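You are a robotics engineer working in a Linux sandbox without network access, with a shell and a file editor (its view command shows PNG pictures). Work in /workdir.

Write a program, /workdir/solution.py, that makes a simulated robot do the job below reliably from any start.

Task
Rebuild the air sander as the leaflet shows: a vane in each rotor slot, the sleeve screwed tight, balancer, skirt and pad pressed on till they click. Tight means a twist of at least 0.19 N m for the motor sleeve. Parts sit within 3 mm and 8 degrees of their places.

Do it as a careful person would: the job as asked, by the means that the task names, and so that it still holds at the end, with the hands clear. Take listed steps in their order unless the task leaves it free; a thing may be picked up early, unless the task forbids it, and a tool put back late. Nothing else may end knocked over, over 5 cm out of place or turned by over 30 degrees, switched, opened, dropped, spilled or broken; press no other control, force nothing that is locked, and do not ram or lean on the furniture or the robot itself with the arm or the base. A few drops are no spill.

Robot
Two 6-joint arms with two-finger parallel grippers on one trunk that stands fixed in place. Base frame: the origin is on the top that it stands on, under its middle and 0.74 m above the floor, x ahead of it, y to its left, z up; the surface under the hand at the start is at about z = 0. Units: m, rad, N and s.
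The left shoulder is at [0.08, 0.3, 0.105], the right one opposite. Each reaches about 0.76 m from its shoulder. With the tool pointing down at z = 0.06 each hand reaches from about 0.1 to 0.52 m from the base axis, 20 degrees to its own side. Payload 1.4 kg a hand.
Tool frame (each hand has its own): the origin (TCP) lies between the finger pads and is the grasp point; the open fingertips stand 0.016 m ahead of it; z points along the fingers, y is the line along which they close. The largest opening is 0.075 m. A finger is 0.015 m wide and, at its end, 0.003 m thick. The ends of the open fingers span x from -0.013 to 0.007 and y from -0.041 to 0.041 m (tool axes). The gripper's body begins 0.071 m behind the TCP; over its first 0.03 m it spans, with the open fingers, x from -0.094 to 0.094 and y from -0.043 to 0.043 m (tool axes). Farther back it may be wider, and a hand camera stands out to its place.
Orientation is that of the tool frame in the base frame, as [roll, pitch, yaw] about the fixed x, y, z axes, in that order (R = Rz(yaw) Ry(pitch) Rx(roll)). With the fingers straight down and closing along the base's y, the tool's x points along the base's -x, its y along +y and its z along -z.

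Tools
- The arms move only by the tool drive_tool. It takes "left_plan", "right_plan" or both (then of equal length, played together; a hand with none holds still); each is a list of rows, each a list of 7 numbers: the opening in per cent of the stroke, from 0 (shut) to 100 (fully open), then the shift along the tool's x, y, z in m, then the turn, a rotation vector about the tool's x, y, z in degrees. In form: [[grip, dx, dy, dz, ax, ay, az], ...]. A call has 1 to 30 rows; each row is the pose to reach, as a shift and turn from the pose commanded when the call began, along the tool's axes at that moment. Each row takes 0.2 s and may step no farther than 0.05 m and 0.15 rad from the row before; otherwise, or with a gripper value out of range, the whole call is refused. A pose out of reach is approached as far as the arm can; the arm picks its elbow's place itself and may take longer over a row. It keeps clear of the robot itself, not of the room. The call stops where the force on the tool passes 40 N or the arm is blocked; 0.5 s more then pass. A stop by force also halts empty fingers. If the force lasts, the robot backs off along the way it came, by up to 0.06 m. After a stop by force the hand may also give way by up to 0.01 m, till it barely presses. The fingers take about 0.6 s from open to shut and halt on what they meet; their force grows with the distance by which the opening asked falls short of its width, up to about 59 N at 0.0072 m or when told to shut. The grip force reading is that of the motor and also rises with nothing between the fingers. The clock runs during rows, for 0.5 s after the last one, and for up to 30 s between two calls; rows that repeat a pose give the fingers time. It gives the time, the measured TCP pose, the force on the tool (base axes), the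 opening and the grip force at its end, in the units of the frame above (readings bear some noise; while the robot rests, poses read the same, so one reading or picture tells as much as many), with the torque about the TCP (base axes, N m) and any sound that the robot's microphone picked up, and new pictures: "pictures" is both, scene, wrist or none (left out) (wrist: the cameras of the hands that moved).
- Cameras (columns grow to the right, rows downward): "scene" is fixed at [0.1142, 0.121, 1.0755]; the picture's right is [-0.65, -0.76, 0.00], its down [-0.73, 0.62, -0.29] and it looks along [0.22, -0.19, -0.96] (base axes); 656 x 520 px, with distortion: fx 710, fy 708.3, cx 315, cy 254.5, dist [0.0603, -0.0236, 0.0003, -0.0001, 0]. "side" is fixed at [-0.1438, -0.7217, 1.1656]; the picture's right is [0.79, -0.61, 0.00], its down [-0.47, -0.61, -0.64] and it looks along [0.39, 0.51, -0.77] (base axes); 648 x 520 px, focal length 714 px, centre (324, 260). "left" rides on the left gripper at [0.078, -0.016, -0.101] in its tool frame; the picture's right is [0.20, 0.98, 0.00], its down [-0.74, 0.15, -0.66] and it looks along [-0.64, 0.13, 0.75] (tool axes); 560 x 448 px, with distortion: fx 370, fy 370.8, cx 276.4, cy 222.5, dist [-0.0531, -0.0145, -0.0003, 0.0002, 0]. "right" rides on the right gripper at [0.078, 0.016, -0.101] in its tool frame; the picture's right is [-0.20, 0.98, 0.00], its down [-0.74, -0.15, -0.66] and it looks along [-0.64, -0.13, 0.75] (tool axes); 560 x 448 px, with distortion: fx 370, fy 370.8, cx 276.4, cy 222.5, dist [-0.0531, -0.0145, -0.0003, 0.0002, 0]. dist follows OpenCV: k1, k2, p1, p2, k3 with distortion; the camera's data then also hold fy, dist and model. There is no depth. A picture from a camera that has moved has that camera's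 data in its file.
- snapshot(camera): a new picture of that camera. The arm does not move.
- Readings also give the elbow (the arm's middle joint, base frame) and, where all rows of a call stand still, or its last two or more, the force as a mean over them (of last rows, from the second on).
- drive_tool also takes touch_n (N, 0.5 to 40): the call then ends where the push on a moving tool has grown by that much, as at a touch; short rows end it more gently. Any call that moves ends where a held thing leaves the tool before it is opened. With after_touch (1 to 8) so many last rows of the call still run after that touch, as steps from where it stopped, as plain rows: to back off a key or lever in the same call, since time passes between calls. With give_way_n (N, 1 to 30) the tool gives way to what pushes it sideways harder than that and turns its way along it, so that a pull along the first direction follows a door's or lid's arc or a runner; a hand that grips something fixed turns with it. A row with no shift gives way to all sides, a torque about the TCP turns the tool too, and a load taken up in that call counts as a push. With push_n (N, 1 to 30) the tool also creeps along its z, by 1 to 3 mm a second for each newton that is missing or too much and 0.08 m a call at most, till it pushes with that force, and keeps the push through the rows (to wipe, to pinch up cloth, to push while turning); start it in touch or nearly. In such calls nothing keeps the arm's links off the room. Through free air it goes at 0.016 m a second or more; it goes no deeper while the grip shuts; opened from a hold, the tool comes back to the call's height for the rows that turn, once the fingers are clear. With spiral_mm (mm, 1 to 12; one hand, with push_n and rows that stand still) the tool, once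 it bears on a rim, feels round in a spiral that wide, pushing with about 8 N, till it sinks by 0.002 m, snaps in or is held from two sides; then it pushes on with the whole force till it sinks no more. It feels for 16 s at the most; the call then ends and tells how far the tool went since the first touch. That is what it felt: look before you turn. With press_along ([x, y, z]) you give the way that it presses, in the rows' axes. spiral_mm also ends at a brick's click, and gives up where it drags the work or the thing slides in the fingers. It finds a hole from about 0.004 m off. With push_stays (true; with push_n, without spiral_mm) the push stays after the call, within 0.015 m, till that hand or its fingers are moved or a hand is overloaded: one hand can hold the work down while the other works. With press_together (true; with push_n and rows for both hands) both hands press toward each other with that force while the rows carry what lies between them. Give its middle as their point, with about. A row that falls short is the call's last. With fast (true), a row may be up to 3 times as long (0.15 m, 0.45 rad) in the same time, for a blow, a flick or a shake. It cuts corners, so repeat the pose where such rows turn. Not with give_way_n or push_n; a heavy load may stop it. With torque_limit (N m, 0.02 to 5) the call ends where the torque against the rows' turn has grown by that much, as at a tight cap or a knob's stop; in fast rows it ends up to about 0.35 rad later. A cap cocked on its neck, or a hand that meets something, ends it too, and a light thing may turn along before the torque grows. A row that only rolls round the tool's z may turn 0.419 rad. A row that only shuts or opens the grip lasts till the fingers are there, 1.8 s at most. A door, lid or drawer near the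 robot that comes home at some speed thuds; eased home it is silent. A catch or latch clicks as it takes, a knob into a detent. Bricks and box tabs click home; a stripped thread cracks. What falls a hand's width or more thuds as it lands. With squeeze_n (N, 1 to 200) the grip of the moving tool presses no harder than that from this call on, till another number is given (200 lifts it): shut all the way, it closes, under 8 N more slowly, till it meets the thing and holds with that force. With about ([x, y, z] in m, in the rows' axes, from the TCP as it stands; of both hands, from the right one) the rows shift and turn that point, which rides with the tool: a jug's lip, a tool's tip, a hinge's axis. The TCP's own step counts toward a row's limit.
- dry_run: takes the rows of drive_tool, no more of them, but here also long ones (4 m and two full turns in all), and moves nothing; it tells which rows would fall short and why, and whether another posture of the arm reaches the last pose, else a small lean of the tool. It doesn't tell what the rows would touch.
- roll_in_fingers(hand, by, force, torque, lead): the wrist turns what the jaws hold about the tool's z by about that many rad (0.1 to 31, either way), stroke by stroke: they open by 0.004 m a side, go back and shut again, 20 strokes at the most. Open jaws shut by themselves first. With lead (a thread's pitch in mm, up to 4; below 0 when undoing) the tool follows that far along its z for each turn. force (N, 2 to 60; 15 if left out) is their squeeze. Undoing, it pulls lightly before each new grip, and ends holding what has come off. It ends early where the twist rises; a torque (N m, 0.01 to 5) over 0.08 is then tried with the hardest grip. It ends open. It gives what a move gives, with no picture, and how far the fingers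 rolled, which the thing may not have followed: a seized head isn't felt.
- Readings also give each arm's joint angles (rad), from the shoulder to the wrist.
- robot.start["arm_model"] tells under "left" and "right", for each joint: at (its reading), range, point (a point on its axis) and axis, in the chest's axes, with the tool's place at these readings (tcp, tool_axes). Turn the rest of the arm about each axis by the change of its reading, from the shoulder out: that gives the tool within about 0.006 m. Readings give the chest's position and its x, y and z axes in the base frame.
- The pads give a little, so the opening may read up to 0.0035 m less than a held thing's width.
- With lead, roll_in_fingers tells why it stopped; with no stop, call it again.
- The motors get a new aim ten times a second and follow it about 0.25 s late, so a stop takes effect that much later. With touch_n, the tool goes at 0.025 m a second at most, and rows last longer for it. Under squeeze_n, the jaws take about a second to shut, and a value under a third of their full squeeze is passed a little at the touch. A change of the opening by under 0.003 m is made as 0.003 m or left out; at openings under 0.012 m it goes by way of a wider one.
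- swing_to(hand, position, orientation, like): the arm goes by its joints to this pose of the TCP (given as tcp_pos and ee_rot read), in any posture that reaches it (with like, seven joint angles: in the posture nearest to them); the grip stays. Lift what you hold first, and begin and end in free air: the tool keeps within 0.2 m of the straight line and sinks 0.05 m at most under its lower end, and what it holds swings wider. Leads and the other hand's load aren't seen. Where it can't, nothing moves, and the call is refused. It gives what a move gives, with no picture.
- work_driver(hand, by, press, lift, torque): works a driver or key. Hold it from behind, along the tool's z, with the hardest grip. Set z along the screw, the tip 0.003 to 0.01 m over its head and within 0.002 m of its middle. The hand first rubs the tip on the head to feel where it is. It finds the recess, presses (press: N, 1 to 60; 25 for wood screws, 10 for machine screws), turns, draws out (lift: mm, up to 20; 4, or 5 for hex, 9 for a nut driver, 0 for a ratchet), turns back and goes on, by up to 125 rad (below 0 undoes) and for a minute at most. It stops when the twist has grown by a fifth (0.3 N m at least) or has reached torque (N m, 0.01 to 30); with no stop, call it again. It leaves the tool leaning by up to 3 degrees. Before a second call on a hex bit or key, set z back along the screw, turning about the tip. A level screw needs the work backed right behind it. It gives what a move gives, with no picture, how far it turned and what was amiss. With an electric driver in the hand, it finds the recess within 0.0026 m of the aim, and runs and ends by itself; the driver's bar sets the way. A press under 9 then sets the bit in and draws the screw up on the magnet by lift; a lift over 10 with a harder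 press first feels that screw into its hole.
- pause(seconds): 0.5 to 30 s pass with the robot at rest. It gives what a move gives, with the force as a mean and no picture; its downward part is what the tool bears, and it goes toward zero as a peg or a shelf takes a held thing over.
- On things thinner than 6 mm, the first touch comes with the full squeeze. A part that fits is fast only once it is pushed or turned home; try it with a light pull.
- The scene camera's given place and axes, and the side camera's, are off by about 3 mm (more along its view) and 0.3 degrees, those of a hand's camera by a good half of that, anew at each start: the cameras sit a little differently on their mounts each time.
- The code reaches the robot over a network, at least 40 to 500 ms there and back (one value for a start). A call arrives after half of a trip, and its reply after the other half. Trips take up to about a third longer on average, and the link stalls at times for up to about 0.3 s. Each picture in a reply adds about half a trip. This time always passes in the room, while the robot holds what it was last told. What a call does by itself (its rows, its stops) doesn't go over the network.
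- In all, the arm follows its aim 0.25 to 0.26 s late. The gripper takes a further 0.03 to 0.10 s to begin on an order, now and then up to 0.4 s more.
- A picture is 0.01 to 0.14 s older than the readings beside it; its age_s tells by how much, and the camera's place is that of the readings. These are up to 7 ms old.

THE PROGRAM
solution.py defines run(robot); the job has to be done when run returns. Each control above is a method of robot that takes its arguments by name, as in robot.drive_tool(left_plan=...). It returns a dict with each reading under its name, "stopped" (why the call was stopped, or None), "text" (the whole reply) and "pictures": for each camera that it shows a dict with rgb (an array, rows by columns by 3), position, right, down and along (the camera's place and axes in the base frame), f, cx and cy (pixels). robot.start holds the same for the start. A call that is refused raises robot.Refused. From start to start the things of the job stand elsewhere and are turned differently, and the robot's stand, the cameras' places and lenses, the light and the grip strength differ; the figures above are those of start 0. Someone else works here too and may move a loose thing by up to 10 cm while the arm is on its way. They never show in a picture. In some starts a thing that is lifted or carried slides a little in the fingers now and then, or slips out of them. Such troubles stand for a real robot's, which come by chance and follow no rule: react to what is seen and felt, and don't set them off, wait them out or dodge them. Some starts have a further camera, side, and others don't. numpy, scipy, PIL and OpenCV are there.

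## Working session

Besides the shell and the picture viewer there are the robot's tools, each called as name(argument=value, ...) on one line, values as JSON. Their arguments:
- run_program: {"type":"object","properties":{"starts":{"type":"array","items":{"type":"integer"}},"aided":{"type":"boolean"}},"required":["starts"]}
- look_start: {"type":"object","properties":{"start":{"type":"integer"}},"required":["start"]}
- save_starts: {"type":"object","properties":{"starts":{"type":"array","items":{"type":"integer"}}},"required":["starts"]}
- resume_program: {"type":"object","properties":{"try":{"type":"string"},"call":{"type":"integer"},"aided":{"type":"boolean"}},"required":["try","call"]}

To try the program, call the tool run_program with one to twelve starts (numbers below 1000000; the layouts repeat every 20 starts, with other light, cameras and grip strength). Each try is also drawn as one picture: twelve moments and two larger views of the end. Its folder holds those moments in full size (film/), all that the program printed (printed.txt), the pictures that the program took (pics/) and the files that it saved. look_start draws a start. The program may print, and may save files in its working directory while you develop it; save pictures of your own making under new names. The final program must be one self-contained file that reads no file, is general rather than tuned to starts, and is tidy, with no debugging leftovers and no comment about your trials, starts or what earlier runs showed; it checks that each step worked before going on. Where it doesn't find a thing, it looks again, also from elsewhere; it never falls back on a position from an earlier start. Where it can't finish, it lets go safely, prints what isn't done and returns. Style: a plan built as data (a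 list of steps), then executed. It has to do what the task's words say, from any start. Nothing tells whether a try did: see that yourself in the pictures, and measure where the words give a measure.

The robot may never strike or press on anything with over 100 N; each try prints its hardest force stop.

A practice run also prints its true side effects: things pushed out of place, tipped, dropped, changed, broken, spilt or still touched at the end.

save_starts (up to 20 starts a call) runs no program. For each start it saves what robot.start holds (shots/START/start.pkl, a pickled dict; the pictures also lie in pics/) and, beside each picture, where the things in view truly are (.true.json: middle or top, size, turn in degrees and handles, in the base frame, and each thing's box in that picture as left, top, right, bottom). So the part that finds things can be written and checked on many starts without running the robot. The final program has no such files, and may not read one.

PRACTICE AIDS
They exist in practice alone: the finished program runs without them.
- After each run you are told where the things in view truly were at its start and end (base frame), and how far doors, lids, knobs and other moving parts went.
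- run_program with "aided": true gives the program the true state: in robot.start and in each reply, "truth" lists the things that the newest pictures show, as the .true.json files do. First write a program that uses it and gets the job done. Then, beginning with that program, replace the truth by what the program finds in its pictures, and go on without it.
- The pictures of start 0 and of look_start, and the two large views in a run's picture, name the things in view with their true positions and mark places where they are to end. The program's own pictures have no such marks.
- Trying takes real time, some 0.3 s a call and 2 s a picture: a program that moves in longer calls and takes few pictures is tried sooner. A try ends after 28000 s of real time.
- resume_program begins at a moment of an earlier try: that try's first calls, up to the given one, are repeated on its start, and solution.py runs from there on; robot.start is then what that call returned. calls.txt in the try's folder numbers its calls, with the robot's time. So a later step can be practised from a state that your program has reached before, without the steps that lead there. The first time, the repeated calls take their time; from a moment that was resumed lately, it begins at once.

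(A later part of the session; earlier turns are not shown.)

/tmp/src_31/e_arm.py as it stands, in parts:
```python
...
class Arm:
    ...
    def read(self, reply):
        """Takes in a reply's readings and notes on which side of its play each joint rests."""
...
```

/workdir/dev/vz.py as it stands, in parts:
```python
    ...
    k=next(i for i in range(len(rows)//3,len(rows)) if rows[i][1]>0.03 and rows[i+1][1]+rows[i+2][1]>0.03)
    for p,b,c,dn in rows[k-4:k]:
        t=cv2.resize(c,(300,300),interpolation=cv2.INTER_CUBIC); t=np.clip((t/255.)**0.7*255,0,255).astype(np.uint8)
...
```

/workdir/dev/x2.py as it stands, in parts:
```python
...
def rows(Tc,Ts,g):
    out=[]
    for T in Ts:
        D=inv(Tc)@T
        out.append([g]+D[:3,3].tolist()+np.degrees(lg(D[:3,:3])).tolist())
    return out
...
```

View /workdir/v/a.png

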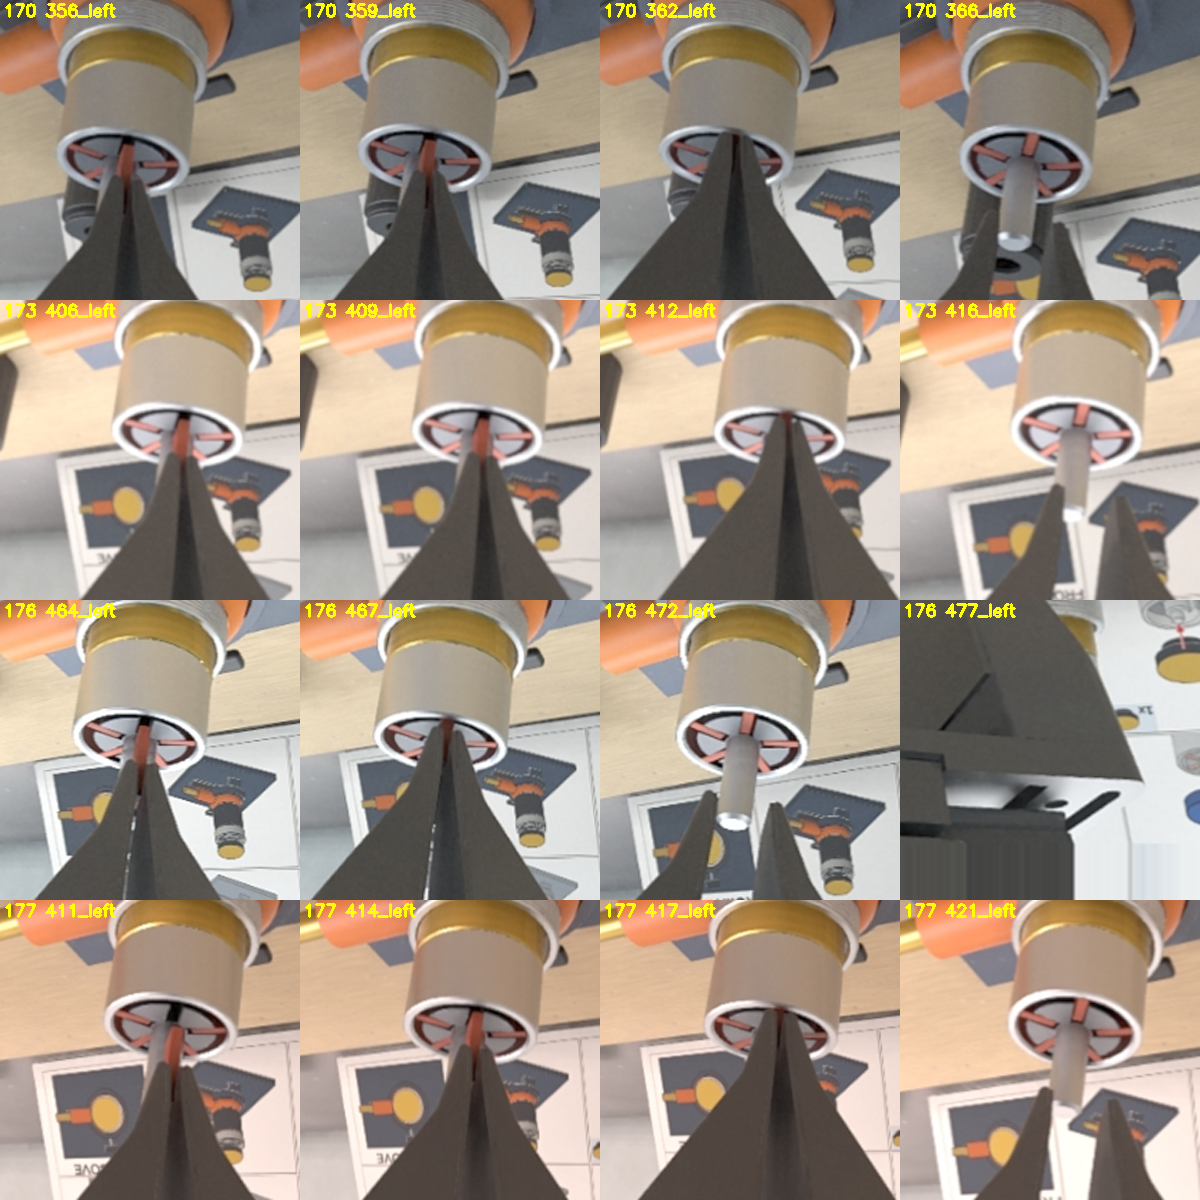

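```bash
cd /workdir/dev; sed -i 's/rows\[k-4:k\]/rows[k-2:k]/' vz.py; python3 vz.py 35 171:0.36,0.036 172:0.36,-0.065 174:0.31,-0.015 175:0.36,-0.015 178:0.31,0.035 179:0.31,-0.015
```

```text
(no output)
```

View /workdir/v/a.png

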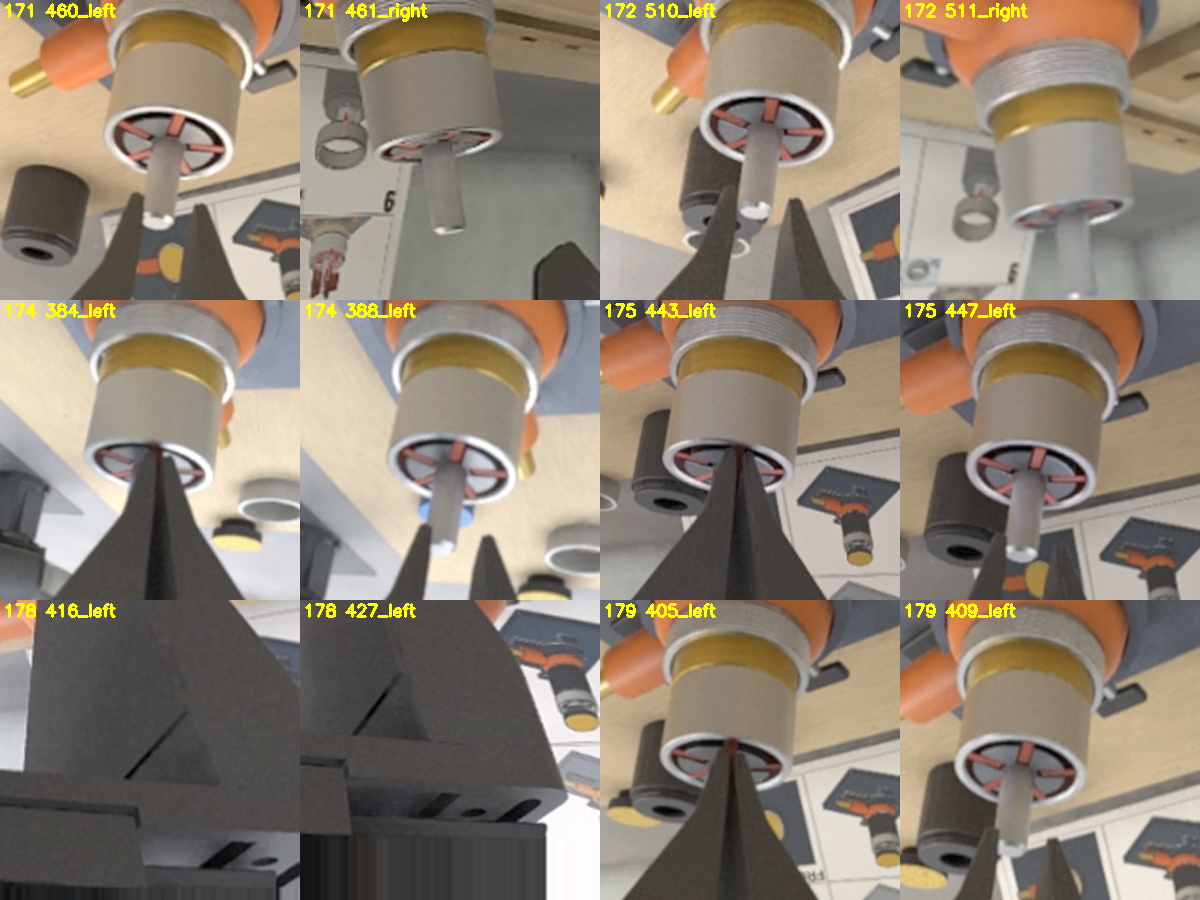

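```bash
cd /workdir/dev; sed -i 's/rows\[k-2:k\]/rows[k-8:k]/' vz.py; python3 vz.py 35 178:0.31,0.035; sed -i 's/rows\[k-8:k\]/rows[k-2:k]/' vz.py; awk '{printf "%s:%s:%s ", $1,$2,substr($4,1,2)} END{print ""}' ../runs/035_start170/calls.txt | tr ' ' '\n' | sed -n 395,500p | tr '\n' ' '; md5sum /workdir/solution.py ../runs/035_start170/solution.py; cp /workdir/solution.py /tmp/final_35.py; rm -rf /tmp/src_35; cp -r /workdir/src /tmp/src_35
```

```text
395:627.8:sn 396:630.0:dr 397:632.0:dr 398:632.2:sn 399:632.9:sn 400:634.5:dr 401:636.3:dr 402:636.5:sn 403:637.1:sn 404:641.8:dr 405:643.0:dr 406:646.4:dr 407:646.7:sn 408:648.9:dr 409:653.1:dr 410:653.4:sn 411:655.0:dr 412:656.0:dr 413:660.0:dr 414:663.9:dr 415:665.1:dr 416:671.9:dr 417:672.1:sn 418:673.7:dr 419:674.7:dr 420:678.7:dr 421:682.6:dr 422:683.8:dr 423:690.6:dr 424:691.6:dr 425:691.8:sn 426:693.4:dr 427:694.4:dr 428:698.4:dr 429:702.4:dr 430:703.6:dr 431:710.4:dr 432:711.3:dr 433:711.6:sn 434:713.2:dr 435:714.1:dr 436:718.1:dr 437:722.1:dr 438:723.3:dr 439:730.1:dr 440:731.1:dr 441:731.3:sn 442:732.9:dr 443:733.9:dr 444:737.9:dr 445:741.8:dr 446:743.0:dr 447:749.8:dr 448:750.8:dr 449:751.0:sn 450:752.6:dr 451:753.6:dr 452:757.5:dr 453:761.5:dr 454:762.7:dr 455:769.5:dr 456:770.5:dr 457:770.7:sn 458:772.3:dr 459:773.3:dr 460:777.2:dr 461:781.2:dr 462:782.4:dr 463:789.2:dr 464:790.1:dr 465:790.4:sn 466:792.0:dr 467:793.0:dr 468:797.0:dr 469:801.0:dr 470:802.1:dr 471:808.9:dr 472:809.8:dr 473:810.1:sn 474:811.7:dr 475:812.7:dr 476:816.6:dr 477:817.8:dr 478:819.4:dr 479:821.4:dr 480:821.6:sn 481:823.4:dr 482:826.9:dr 483:827.1:sn 484:835.0:dr 485:835.2:sn 486:836.9:dr 487:838.3:dr 488:838.6:sn 489:840.1:dr 490:841.3:dr 491:842.8:dr 492:843.1:sn 493:853.7:dr 494:860.6:dr 495:865.7:dr 496:866.0:sn 497:866.5:sn 498:868.8:dr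 499:869.1:sn 500:869.6:sn 2e0acc2bcc1ad0d4bf6856b825187d21  /workdir/solution.py
2e0acc2bcc1ad0d4bf6856b825187d21  ../runs/035_start170/solution.py
```

View /workdir/v/a.png

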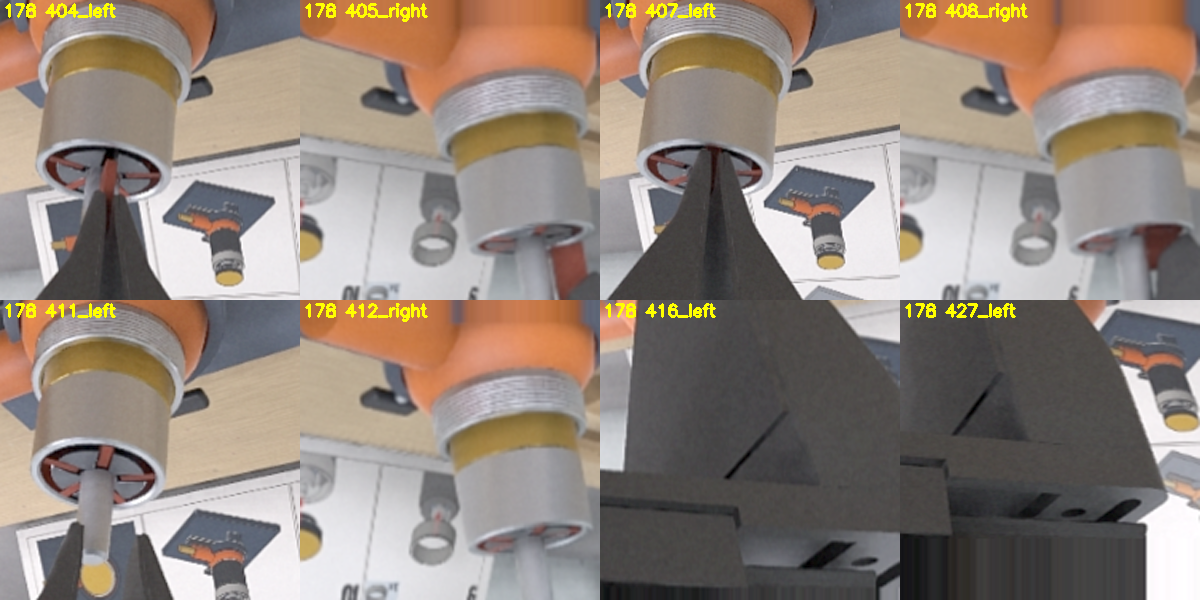

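```bash
cd /workdir; cat > solution.py <<'E'
def run(robot):
    s = robot.start
    print("last stroke:", s["left_torque"], s["right_torque"], s["left_finger_gap"], s["right_finger_gap"], s["left_grip_force"])
    hand = "left" if s["left_finger_gap"] < s["right_finger_gap"] else "right"
    r = robot.pause(seconds=1)
    print("held:", r[hand + "_torque"])
    r = robot.drive_tool(**{hand + "_plan": [[100, 0, 0, 0, 0, 0, 0]] * 5})
    print("opened:", r[hand + "_torque"])
E
```

```text
(no output)
```

resume_program(try="035_start170", call=476, aided=false)

```text
start 170: the program ran to its end; ended at 820 s after 2 calls; force stops 0; side effects: none; picture: runs/036_start170/film.png
truly, at the start (base frame, m): rear end plate middle [0.22, 0.145, 0.021], turned -95.0 degrees; rotor middle [0.339, 0.135, 0.04], turned 81.0 degrees; motor cylinder middle [0.333, 0.306, 0.023], turned -54.0 degrees; vane middle [0.465, 0.33, 0.022], turned -90.0 degrees; vane middle [0.465, 0.292, 0.022], turned -90.0 degrees; vane middle [0.465, 0.254, 0.022], turned -90.0 degrees; vane middle [0.465, 0.216, 0.022], turned -90.0 degrees; vane middle [0.465, 0.178, 0.022], turned -90.0 degrees; front end plate middle [0.239, -0.025, 0.018], turned 13.0 degrees; motor sleeve middle [0.494, -0.076, 0.039], turned 104.0 degrees; balancer middle [0.318, -0.344, 0.01], turned 132.0 degrees; dust skirt middle [0.401, -0.249, 0.021], turned -57.0 degrees; sanding pad middle [0.492, -0.294, 0.023], turned 25.0 degrees; sander work board middle [0.365, 0.03, 0.012], turned -90.0 degrees; clamped sander body middle [0.36, 0.023, 0.046], turned -90.0 degrees; leaflet middle [0.643, 0.039, 0.133], turned -91.0 degrees
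truly, at the end (base frame, m): rear end plate middle [0.36, 0.035, 0.083], turned -66.0 degrees; rotor middle [0.36, 0.035, 0.109], turned -151.0 degrees; motor cylinder middle [0.361, 0.036, 0.1], turned -101.0 degrees; vane middle [0.352, 0.043, 0.101], turned 136.0 degrees; vane middle [0.365, 0.046, 0.101], turned -110.0 degrees; vane middle [0.372, 0.034, 0.101], turned 179.0 degrees; vane middle [0.363, 0.024, 0.101], turned 106.0 degrees; front end plate middle [0.361, 0.035, 0.117], turned 30.0 degrees; motor sleeve middle [0.36, 0.035, 0.098], turned 119.0 degrees; balancer middle [0.318, -0.344, 0.01], turned 132.0 degrees; dust skirt middle [0.401, -0.249, 0.021], turned -57.0 degrees; sanding pad middle [0.492, -0.294, 0.023], turned 25.0 degrees; clamped sander body middle [0.36, 0.023, 0.046], turned -90.0 degrees; sander work board middle [0.365, 0.03, 0.012], turned -90.0 degrees; leaflet middle [0.643, 0.039, 0.133], turned -91.0 degrees
last stroke: [0.35, -0.06, 0.47] [-0.02, -0.06, -0.06] 0.0545 0.0637 14.8
held: [0.24, -0.1, 0.51]
opened: [0.05, -0.05, 0.13]
```

```bash
cd /workdir; cp /tmp/final_35.py solution.py; md5sum solution.py; ls runs | tail -2; cat runs/036*/printed.txt
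```

```text
2e0acc2bcc1ad0d4bf6856b825187d21  solution.py
035_start179
036_start170
last stroke: [0.35, -0.06, 0.47] [-0.02, -0.06, -0.06] 0.0545 0.0637 14.8
held: [0.24, -0.1, 0.51]
opened: [0.05, -0.05, 0.13]
```

run_program(starts=[180,181,182,183,184,185,186,187,188,189], aided=false)

```text
start 180: the program ran to its end; ended at 1313 s after 718 calls; force stops 0; side effects: none; picture: runs/037_start180/film.png
truly, at the start (base frame, m): rear end plate middle [0.256, -0.159, 0.021], turned -102.0 degrees; rotor middle [0.5, -0.097, 0.04], turned 109.0 degrees; motor cylinder middle [0.331, 0.326, 0.023], turned -84.0 degrees; vane middle [0.465, 0.28, 0.022], turned -90.0 degrees; vane middle [0.465, 0.242, 0.022], turned -90.0 degrees; vane middle [0.465, 0.204, 0.022], turned -90.0 degrees; vane middle [0.465, 0.166, 0.022], turned -90.0 degrees; vane middle [0.465, 0.128, 0.022], turned -90.0 degrees; front end plate middle [0.235, -0.007, 0.018], turned -140.0 degrees; motor sleeve middle [0.481, 0.01, 0.039], turned -32.0 degrees; balancer middle [0.368, -0.244, 0.022], turned 132.0 degrees; dust skirt middle [0.376, -0.388, 0.019], turned 117.0 degrees; sanding pad middle [0.484, -0.369, 0.023], turned 1.0 degrees; clamped sander body middle [0.36, -0.027, 0.046], turned -90.0 degrees; sander work board middle [0.365, -0.02, 0.012], turned -90.0 degrees; leaflet middle [0.646, 0.005, 0.133], turned -91.0 degrees
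truly, at the end (base frame, m): rear end plate middle [0.36, -0.016, 0.083], turned -73.0 degrees; rotor middle [0.36, -0.016, 0.109], turned -9.0 degrees; motor cylinder middle [0.36, -0.016, 0.1], turned -133.0 degrees; vane middle [0.365, -0.006, 0.101], turned -119.0 degrees; vane middle [0.352, -0.008, 0.101], turned -46.0 degrees; vane middle [0.35, -0.021, 0.101], turned 23.0 degrees; vane middle [0.362, -0.027, 0.101], turned 95.0 degrees; vane middle [0.372, -0.018, 0.101], turned 167.0 degrees; front end plate middle [0.36, -0.016, 0.117], turned -155.0 degrees; motor sleeve middle [0.36, -0.015, 0.098], turned -48.0 degrees; balancer middle [0.36, -0.013, 0.137], turned -90.0 degrees; dust skirt middle [0.36, -0.015, 0.128], turned -169.0 degrees; sanding pad middle [0.36, -0.017, 0.15], turned 60.0 degrees; clamped sander body middle [0.36, -0.027, 0.046], turned -90.0 degrees; sander work board middle [0.365, -0.02, 0.012], turned -90.0 degrees
The sander is rebuilt.

start 181: the program ran to its end; ended at 974 s after 692 calls; force stops 0; side effects: none; picture: runs/037_start181/film.png
truly, at the start (base frame, m): rear end plate middle [0.225, 0.096, 0.021], turned -57.0 degrees; rotor middle [0.335, 0.165, 0.04], turned -39.0 degrees; motor cylinder middle [0.381, 0.374, 0.023], turned -139.0 degrees; vane middle [0.465, 0.33, 0.022], turned -90.0 degrees; vane middle [0.465, 0.292, 0.022], turned -90.0 degrees; vane middle [0.465, 0.254, 0.022], turned -90.0 degrees; vane middle [0.465, 0.216, 0.022], turned -90.0 degrees; vane middle [0.465, 0.178, 0.022], turned -90.0 degrees; front end plate middle [0.238, 0.019, 0.018], turned 4.0 degrees; motor sleeve middle [0.488, -0.05, 0.039], turned -179.0 degrees; balancer middle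 [0.314, -0.279, 0.022], turned 177.0 degrees; dust skirt middle [0.379, -0.307, 0.021], turned 94.0 degrees; sanding pad middle [0.454, -0.298, 0.023], turned -19.0 degrees; sander work board middle [0.365, 0.03, 0.012], turned -90.0 degrees; clamped sander body middle [0.36, 0.023, 0.046], turned -90.0 degrees; leaflet middle [0.643, 0.022, 0.133], turned -88.0 degrees
truly, at the end (base frame, m): rear end plate middle [0.36, 0.035, 0.083], turned -56.0 degrees; rotor middle [0.361, 0.035, 0.109], turned 91.0 degrees; motor cylinder middle [0.36, 0.035, 0.1], turned 169.0 degrees; vane middle [0.371, 0.039, 0.101], turned -157.0 degrees; vane middle [0.354, 0.026, 0.101], turned 59.0 degrees; vane middle [0.367, 0.026, 0.101], turned 131.0 degrees; front end plate middle [0.361, 0.035, 0.117], turned 20.0 degrees; motor sleeve middle [0.36, 0.035, 0.098], turned -163.0 degrees; balancer middle [0.36, 0.038, 0.137], turned -90.0 degrees; dust skirt middle [0.36, 0.035, 0.128], turned 139.0 degrees; sanding pad middle [0.361, 0.034, 0.15], turned 26.0 degrees; clamped sander body middle [0.36, 0.023, 0.046], turned -90.0 degrees; sander work board middle [0.365, 0.03, 0.012], turned -90.0 degrees
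The sander is rebuilt.

start 182: the program ran to its end; ended at 973 s after 637 calls; force stops 0; side effects: none; picture: runs/037_start182/film.png
truly, at the start (base frame, m): rear end plate middle [0.178, -0.032, 0.021], turned 84.0 degrees; rotor middle [0.438, 0.031, 0.04], turned 28.0 degrees; motor cylinder middle [0.36, 0.319, 0.023], turned 41.0 degrees; vane middle [0.415, 0.38, 0.022], turned -90.0 degrees; vane middle [0.415, 0.342, 0.022], turned -90.0 degrees; vane middle [0.415, 0.304, 0.022], turned -90.0 degrees; vane middle [0.415, 0.266, 0.022], turned -90.0 degrees; vane middle [0.415, 0.228, 0.022], turned -90.0 degrees; front end plate middle [0.211, 0.143, 0.018], turned -178.0 degrees; motor sleeve middle [0.374, -0.054, 0.039], turned -179.0 degrees; balancer middle [0.27, -0.25, 0.022], turned 141.0 degrees; dust skirt middle [0.339, -0.322, 0.009], turned -48.0 degrees; sanding pad middle [0.46, -0.177, 0.023], turned 7.0 degrees; sander work board middle [0.315, 0.08, 0.012], turned -90.0 degrees; clamped sander body middle [0.31, 0.073, 0.046], turned -90.0 degrees; leaflet middle [0.597, 0.127, 0.133], turned -89.0 degrees
truly, at the end (base frame, m): rear end plate middle [0.31, 0.085, 0.083], turned 100.0 degrees; rotor middle [0.31, 0.085, 0.109], turned 143.0 degrees; motor cylinder middle [0.31, 0.085, 0.1], turned -12.0 degrees; vane middle [0.302, 0.092, 0.101], turned 141.0 degrees; vane middle [0.314, 0.096, 0.101], turned 76.0 degrees; vane middle [0.321, 0.085, 0.101], turned 2.0 degrees; vane middle [0.301, 0.078, 0.101], turned 40.0 degrees; vane middle [0.314, 0.074, 0.101], turned 112.0 degrees; front end plate middle [0.311, 0.085, 0.117], turned 151.0 degrees; motor sleeve middle [0.31, 0.085,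 0.098], turned 166.0 degrees; balancer middle [0.31, 0.088, 0.137], turned -91.0 degrees; dust skirt middle [0.31, 0.085, 0.128], turned -1.0 degrees; sanding pad middle [0.31, 0.084, 0.15], turned 36.0 degrees; clamped sander body middle [0.31, 0.073, 0.046], turned -90.0 degrees; sander work board middle [0.315, 0.08, 0.012], turned -90.0 degrees; leaflet middle [0.597, 0.127, 0.133], turned -89.0 degrees
The sander is rebuilt.

start 183: the program ran to its end; ended at 995 s after 638 calls; force stops 0; side effects: none; picture: runs/037_start183/film.png
truly, at the start (base frame, m): rear end plate middle [0.239, 0.19, 0.021], turned 38.0 degrees; rotor middle [0.415, 0.003, 0.04], turned -168.0 degrees; motor cylinder middle [0.359, 0.262, 0.023], turned 65.0 degrees; vane middle [0.415, 0.28, 0.022], turned -90.0 degrees; vane middle [0.415, 0.242, 0.022], turned -90.0 degrees; vane middle [0.415, 0.204, 0.022], turned -90.0 degrees; vane middle [0.415, 0.166, 0.022], turned -90.0 degrees; vane middle [0.415, 0.128, 0.022], turned -90.0 degrees; front end plate middle [0.179, -0.073, 0.018], turned 127.0 degrees; motor sleeve middle [0.422, -0.179, 0.039], turned 146.0 degrees; balancer middle [0.344, -0.436, 0.01], turned -112.0 degrees; dust skirt middle [0.473, -0.285, 0.021], turned 136.0 degrees; sanding pad middle [0.375, -0.28, 0.023], turned 36.0 degrees; clamped sander body middle [0.31, -0.027, 0.046], turned -90.0 degrees; sander work board middle [0.315, -0.02, 0.012], turned -90.0 degrees; leaflet middle [0.587, -0.02, 0.133], turned -90.0 degrees
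truly, at the end (base frame, m): rear end plate middle [0.31, -0.015, 0.083], turned -23.0 degrees; rotor middle [0.31, -0.015, 0.109], turned -16.0 degrees; motor sleeve middle [0.31, -0.015, 0.098], turned 175.0 degrees; balancer middle [0.31, -0.012, 0.137], turned -87.0 degrees; dust skirt middle [0.31, -0.015, 0.128], turned -178.0 degrees; sanding pad middle [0.31, -0.016, 0.15], turned 81.0 degrees; clamped sander body middle [0.31, -0.027, 0.046], turned -90.0 degrees; sander work board middle [0.315, -0.02, 0.012], turned -90.0 degrees; leaflet middle [0.587, -0.02, 0.133], turned -90.0 degrees
The sander is rebuilt.

start 184: the program ran to its end; ended at 1267 s after 842 calls; force stops 0; side effects: none; picture: runs/037_start184/film.png
truly, at the start (base frame, m): rear end plate middle [0.215, 0.155, 0.021], turned -175.0 degrees; rotor middle [0.43, 0.228, 0.04], turned 158.0 degrees; motor cylinder middle [0.506, 0.333, 0.023], turned -73.0 degrees; vane middle [0.465, 0.33, 0.022], turned -90.0 degrees; vane middle [0.465, 0.292, 0.022], turned -90.0 degrees; vane middle [0.465, 0.254, 0.022], turned -90.0 degrees; vane middle [0.465, 0.216, 0.022], turned -90.0 degrees; vane middle [0.465, 0.178, 0.022], turned -90.0 degrees; front end plate middle [0.255, -0.223, 0.018], turned 36.0 degrees; motor sleeve middle [0.44, -0.137, 0.039], turned 46.0 degrees; balancer middle [0.443, -0.286, 0.022], turned -144.0 degrees; dust skirt middle [0.435, -0.22, 0.021], turned -90.0 degrees; sanding pad middle [0.337, -0.346, 0.017], turned -176.0 degrees; sander work board middle [0.365, 0.03, 0.012], turned -90.0 degrees; clamped sander body middle [0.36, 0.023, 0.046], turned -90.0 degrees; leaflet middle [0.642, 0.062, 0.133], turned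 -91.0 degrees
truly, at the end (base frame, m): rear end plate middle [0.36, 0.035, 0.083], turned 153.0 degrees; rotor middle [0.36, 0.036, 0.109], turned -6.0 degrees; motor cylinder middle [0.36, 0.035, 0.1], turned -125.0 degrees; vane middle [0.352, 0.043, 0.101], turned 136.0 degrees; vane middle [0.349, 0.03, 0.101], turned 25.0 degrees; vane middle [0.362, 0.024, 0.101], turned 98.0 degrees; front end plate middle [0.36, 0.036, 0.117], turned 95.0 degrees; motor sleeve middle [0.36, 0.035, 0.098], turned 61.0 degrees; balancer middle [0.36, 0.039, 0.137], turned -90.0 degrees; dust skirt middle [0.36, 0.035, 0.128], turned -58.0 degrees; sanding pad middle [0.36, 0.034, 0.15], turned -102.0 degrees; clamped sander body middle [0.36, 0.023, 0.046], turned -90.0 degrees; sander work board middle [0.365, 0.03, 0.012], turned -90.0 degrees; leaflet middle [0.647, 0.061, 0.133], turned -92.0 degrees
The sander is rebuilt.

start 185: the program ran to its end; ended at 1034 s after 738 calls; force stops 0; side effects: none; picture: runs/037_start185/film.png
truly, at the start (base frame, m): rear end plate middle [0.227, -0.026, 0.021], turned 151.0 degrees; rotor middle [0.466, 0.123, 0.04], turned 83.0 degrees; motor cylinder middle [0.336, 0.37, 0.023], turned 68.0 degrees; vane middle [0.465, 0.33, 0.022], turned -90.0 degrees; vane middle [0.465, 0.292, 0.022], turned -90.0 degrees; vane middle [0.465, 0.254, 0.022], turned -90.0 degrees; vane middle [0.465, 0.216, 0.022], turned -90.0 degrees; vane middle [0.465, 0.178, 0.022], turned -90.0 degrees; front end plate middle [0.224, -0.195, 0.018], turned 167.0 degrees; motor sleeve middle [0.455, -0.125, 0.039], turned -105.0 degrees; balancer middle [0.321, -0.198, 0.022], turned -179.0 degrees; dust skirt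 middle [0.48, -0.245, 0.021], turned -16.0 degrees; sanding pad middle [0.365, -0.286, 0.023], turned -122.0 degrees; sander work board middle [0.365, 0.03, 0.012], turned -90.0 degrees; clamped sander body middle [0.36, 0.023, 0.046], turned -90.0 degrees; leaflet middle [0.644, 0.017, 0.133], turned -90.0 degrees
truly, at the end (base frame, m): rear end plate middle [0.361, 0.035, 0.083], turned 166.0 degrees; rotor middle [0.361, 0.035, 0.109], turned -153.0 degrees; motor cylinder middle [0.361, 0.035, 0.1], turned 7.0 degrees; front end plate middle [0.361, 0.035, 0.117], turned -149.0 degrees; motor sleeve middle [0.36, 0.035, 0.098], turned -89.0 degrees; balancer middle [0.361, 0.038, 0.137], turned -89.0 degrees; dust skirt middle [0.36, 0.035, 0.128], turned 14.0 degrees; sanding pad middle [0.361, 0.034, 0.15], turned -76.0 degrees; clamped sander body middle [0.36, 0.023, 0.046], turned -90.0 degrees; sander work board middle [0.365, 0.03, 0.012], turned -90.0 degrees
The sander is rebuilt.

start 186: the program ran to its end; ended at 1057 s after 740 calls; force stops 0; side effects: none; picture: runs/037_start186/film.png
truly, at the start (base frame, m): rear end plate middle [0.243, 0.098, 0.021], turned 29.0 degrees; rotor middle [0.467, 0.183, 0.04], turned 161.0 degrees; motor cylinder middle [0.412, 0.428, 0.023], turned -180.0 degrees; vane middle [0.465, 0.342, 0.022], turned -90.0 degrees; vane middle [0.465, 0.304, 0.022], turned -90.0 degrees; vane middle [0.465, 0.266, 0.022], turned -90.0 degrees; vane middle [0.465, 0.228, 0.022], turned -90.0 degrees; front end plate middle [0.242, -0.147, 0.018], turned 28.0 degrees; motor sleeve middle [0.477, -0.047, 0.039], turned 13.0 degrees; balancer middle [0.389, -0.176, 0.022], turned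 77.0 degrees; dust skirt middle [0.418, -0.321, 0.009], turned 178.0 degrees; sanding pad middle [0.334, -0.295, 0.017], turned 54.0 degrees; clamped sander body middle [0.36, 0.073, 0.046], turned -90.0 degrees; sander work board middle [0.365, 0.08, 0.012], turned -90.0 degrees; leaflet middle [0.637, 0.08, 0.133], turned -90.0 degrees
truly, at the end (base frame, m): rear end plate middle [0.36, 0.085, 0.083], turned 62.0 degrees; rotor middle [0.36, 0.085, 0.109], turned -75.0 degrees; motor cylinder middle [0.36, 0.085, 0.1], turned 138.0 degrees; vane middle [0.371, 0.085, 0.101], turned -178.0 degrees; front end plate middle [0.36, 0.085, 0.117], turned 74.0 degrees; motor sleeve middle [0.36, 0.085, 0.098], turned 29.0 degrees; balancer middle [0.36, 0.088, 0.137], turned -94.0 degrees; dust skirt middle [0.36, 0.085, 0.128], turned -90.0 degrees; sanding pad middle [0.36, 0.084, 0.15], turned 124.0 degrees; clamped sander body middle [0.36, 0.073, 0.046], turned -90.0 degrees; sander work board middle [0.365, 0.08, 0.012], turned -90.0 degrees; leaflet middle [0.637, 0.08, 0.133], turned -90.0 degrees
The sander is rebuilt.

start 187: the program ran to its end; ended at 1134 s after 874 calls; force stops 0; side effects: none; picture: runs/037_start187/film.png
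truly, at the start (base frame, m): rear end plate middle [0.217, 0.181, 0.021], turned 147.0 degrees; rotor middle [0.478, 0.184, 0.04], turned 116.0 degrees; motor cylinder middle [0.387, 0.415, 0.023], turned -81.0 degrees; vane middle [0.465, 0.342, 0.022], turned -90.0 degrees; vane middle [0.465, 0.304, 0.022], turned -90.0 degrees; vane middle [0.465, 0.266, 0.022], turned -90.0 degrees; vane middle [0.465, 0.228, 0.022], turned -90.0 degrees; front end plate middle [0.306, -0.251, 0.018], turned -127.0 degrees; motor sleeve middle [0.453, -0.079, 0.039], turned -26.0 degrees; balancer middle [0.384, -0.211, 0.022], turned 144.0 degrees; dust skirt middle [0.523, -0.21, 0.021], turned 18.0 degrees; sanding pad middle [0.351, -0.328, 0.011], turned -5.0 degrees; clamped sander body middle [0.36, 0.073, 0.046], turned -90.0 degrees; sander work board middle [0.365, 0.08, 0.012], turned -90.0 degrees; leaflet middle [0.643, 0.083, 0.133], turned -89.0 degrees
truly, at the end (base frame, m): rear end plate middle [0.36, 0.085, 0.083], turned 119.0 degrees; rotor middle [0.36, 0.085, 0.109], turned -127.0 degrees; motor cylinder middle [0.36, 0.085, 0.1], turned -141.0 degrees; front end plate middle [0.36, 0.085, 0.117], turned -63.0 degrees; motor sleeve middle [0.361, 0.085, 0.098], turned -11.0 degrees; balancer middle [0.36, 0.088, 0.137], turned -92.0 degrees; dust skirt middle [0.361, 0.085, 0.128], turned 48.0 degrees; sanding pad middle [0.36, 0.084, 0.15], turned 36.0 degrees; clamped sander body middle [0.361, 0.073, 0.046], turned -90.0 degrees; sander work board middle [0.365, 0.08, 0.012], turned -90.0 degrees; leaflet middle [0.643, 0.083, 0.133], turned -89.0 degrees
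The sander is rebuilt.

start 188: the program ran to its end; ended at 1163 s after 647 calls; force stops 0; side effects: none; picture: runs/037_start188/film.png
truly, at the start (base frame, m): rear end plate middle [0.249, 0.077, 0.021], turned -21.0 degrees; rotor middle [0.501, 0.195, 0.04], turned 109.0 degrees; motor cylinder middle [0.368, 0.388, 0.023], turned -120.0 degrees; vane middle [0.465, 0.33, 0.022], turned -90.0 degrees; vane middle [0.465, 0.292, 0.022], turned -90.0 degrees; vane middle [0.465, 0.254, 0.022], turned -90.0 degrees; vane middle [0.465, 0.216, 0.022], turned -90.0 degrees; vane middle [0.465, 0.178, 0.022], turned -90.0 degrees; front end plate middle [0.265, -0.111, 0.018], turned 15.0 degrees; motor sleeve middle [0.391, -0.14, 0.039], turned 29.0 degrees; balancer middle [0.325, -0.307, 0.022], turned -97.0 degrees; dust skirt middle [0.427, -0.388, 0.009], turned 53.0 degrees; sanding pad middle [0.458, -0.3, 0.023], turned -56.0 degrees; sander work board middle [0.365, 0.03, 0.012], turned -90.0 degrees; clamped sander body middle [0.36, 0.023, 0.046], turned -90.0 degrees; leaflet middle [0.637, 0.03, 0.133], turned -90.0 degrees
truly, at the end (base frame, m): rear end plate middle [0.36, 0.035, 0.083], turned -21.0 degrees; rotor middle [0.36, 0.035, 0.109], turned -150.0 degrees; motor cylinder middle [0.36, 0.036, 0.1], turned 161.0 degrees; front end plate middle [0.36, 0.035, 0.117], turned 16.0 degrees; motor sleeve middle [0.36, 0.035, 0.098], turned 44.0 degrees; balancer middle [0.36, 0.038, 0.137], turned -88.0 degrees; dust skirt middle [0.36, 0.035, 0.128], turned 113.0 degrees; sanding pad middle [0.36, 0.034, 0.15], turned -9.0 degrees; clamped sander body middle [0.36, 0.023, 0.046], turned -90.0 degrees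; sander work board middle [0.365, 0.03, 0.012], turned -90.0 degrees; leaflet middle [0.637, 0.03, 0.133], turned -90.0 degrees
The sander is rebuilt.

start 189: the program ran to its end; ended at 1396 s after 774 calls; force stops 0; side effects: none; picture: runs/037_start189/film.png
truly, at the start (base frame, m): rear end plate middle [0.244, -0.046, 0.021], turned -69.0 degrees; rotor middle [0.329, 0.266, 0.026], turned 88.0 degrees; motor cylinder middle [0.387, 0.384, 0.023], turned 62.0 degrees; vane middle [0.465, 0.38, 0.022], turned -90.0 degrees; vane middle [0.465, 0.342, 0.022], turned -90.0 degrees; vane middle [0.465, 0.304, 0.022], turned -90.0 degrees; vane middle [0.465, 0.266, 0.022], turned -90.0 degrees; vane middle [0.465, 0.228, 0.022], turned -90.0 degrees; front end plate middle [0.292, -0.174, 0.018], turned -66.0 degrees; motor sleeve middle [0.486, -0.093, 0.039], turned -155.0 degrees; balancer middle [0.314, -0.292, 0.016], turned 24.0 degrees; dust skirt middle [0.388, -0.287, 0.019], turned 103.0 degrees; sanding pad middle [0.482, -0.274, 0.023], turned 83.0 degrees; clamped sander body middle [0.36, 0.073, 0.046], turned -90.0 degrees; sander work board middle [0.365, 0.08, 0.012], turned -90.0 degrees; leaflet middle [0.638, 0.022, 0.133], turned -90.0 degrees
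truly, at the end (base frame, m): rear end plate middle [0.36, 0.085, 0.083], turned -52.0 degrees; rotor middle [0.36, 0.085, 0.109], turned 14.0 degrees; motor cylinder middle [0.36, 0.085, 0.1], turned 4.0 degrees; vane middle [0.35, 0.089, 0.101], turned 155.0 degrees; vane middle [0.361, 0.096, 0.101], turned 89.0 degrees; vane middle [0.371, 0.088, 0.101], turned -162.0 degrees; vane middle [0.353, 0.076, 0.101], turned 55.0 degrees; vane middle [0.366, 0.075, 0.101], turned 124.0 degrees; front end plate middle [0.36, 0.085, 0.117], turned -59.0 degrees; motor sleeve middle [0.361, 0.085, 0.098], turned -134.0 degrees; balancer middle [0.36, 0.088, 0.137], turned -88.0 degrees; dust skirt middle [0.361, 0.085, 0.128], turned -169.0 degrees; sanding pad middle [0.36, 0.084, 0.15], turned 128.0 degrees; clamped sander body middle [0.361, 0.073, 0.046], turned -90.0 degrees; sander work board middle [0.365, 0.08, 0.012], turned -90.0 degrees; leaflet middle [0.638, 0.022, 0.133], turned -90.0 degrees
The sander is rebuilt.
```

```bash
cd /workdir/dev; python3 - <<'E'
import re
s=open('vz.py').read()
s=s.replace("for p,b,c,dn in rows[k-2:k]:","lit=[w for w in rows[:k] if (w[2].mean(2)<95).mean()<0.5]\n    for p,b,c,dn in lit[-2:]:")
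open('vz.py','w').write(s)
E
python3 vz.py 37 180:0.36,-0.015 181:0.36,0.035 182:0.31,0.085 183:0.31,-0.015 184:0.36,0.035 185:0.36,0.035 186:0.36,0.085 187:0.36,0.085 188:0.36,0.035 189:0.36,0.085
```

```text
(no output)
```

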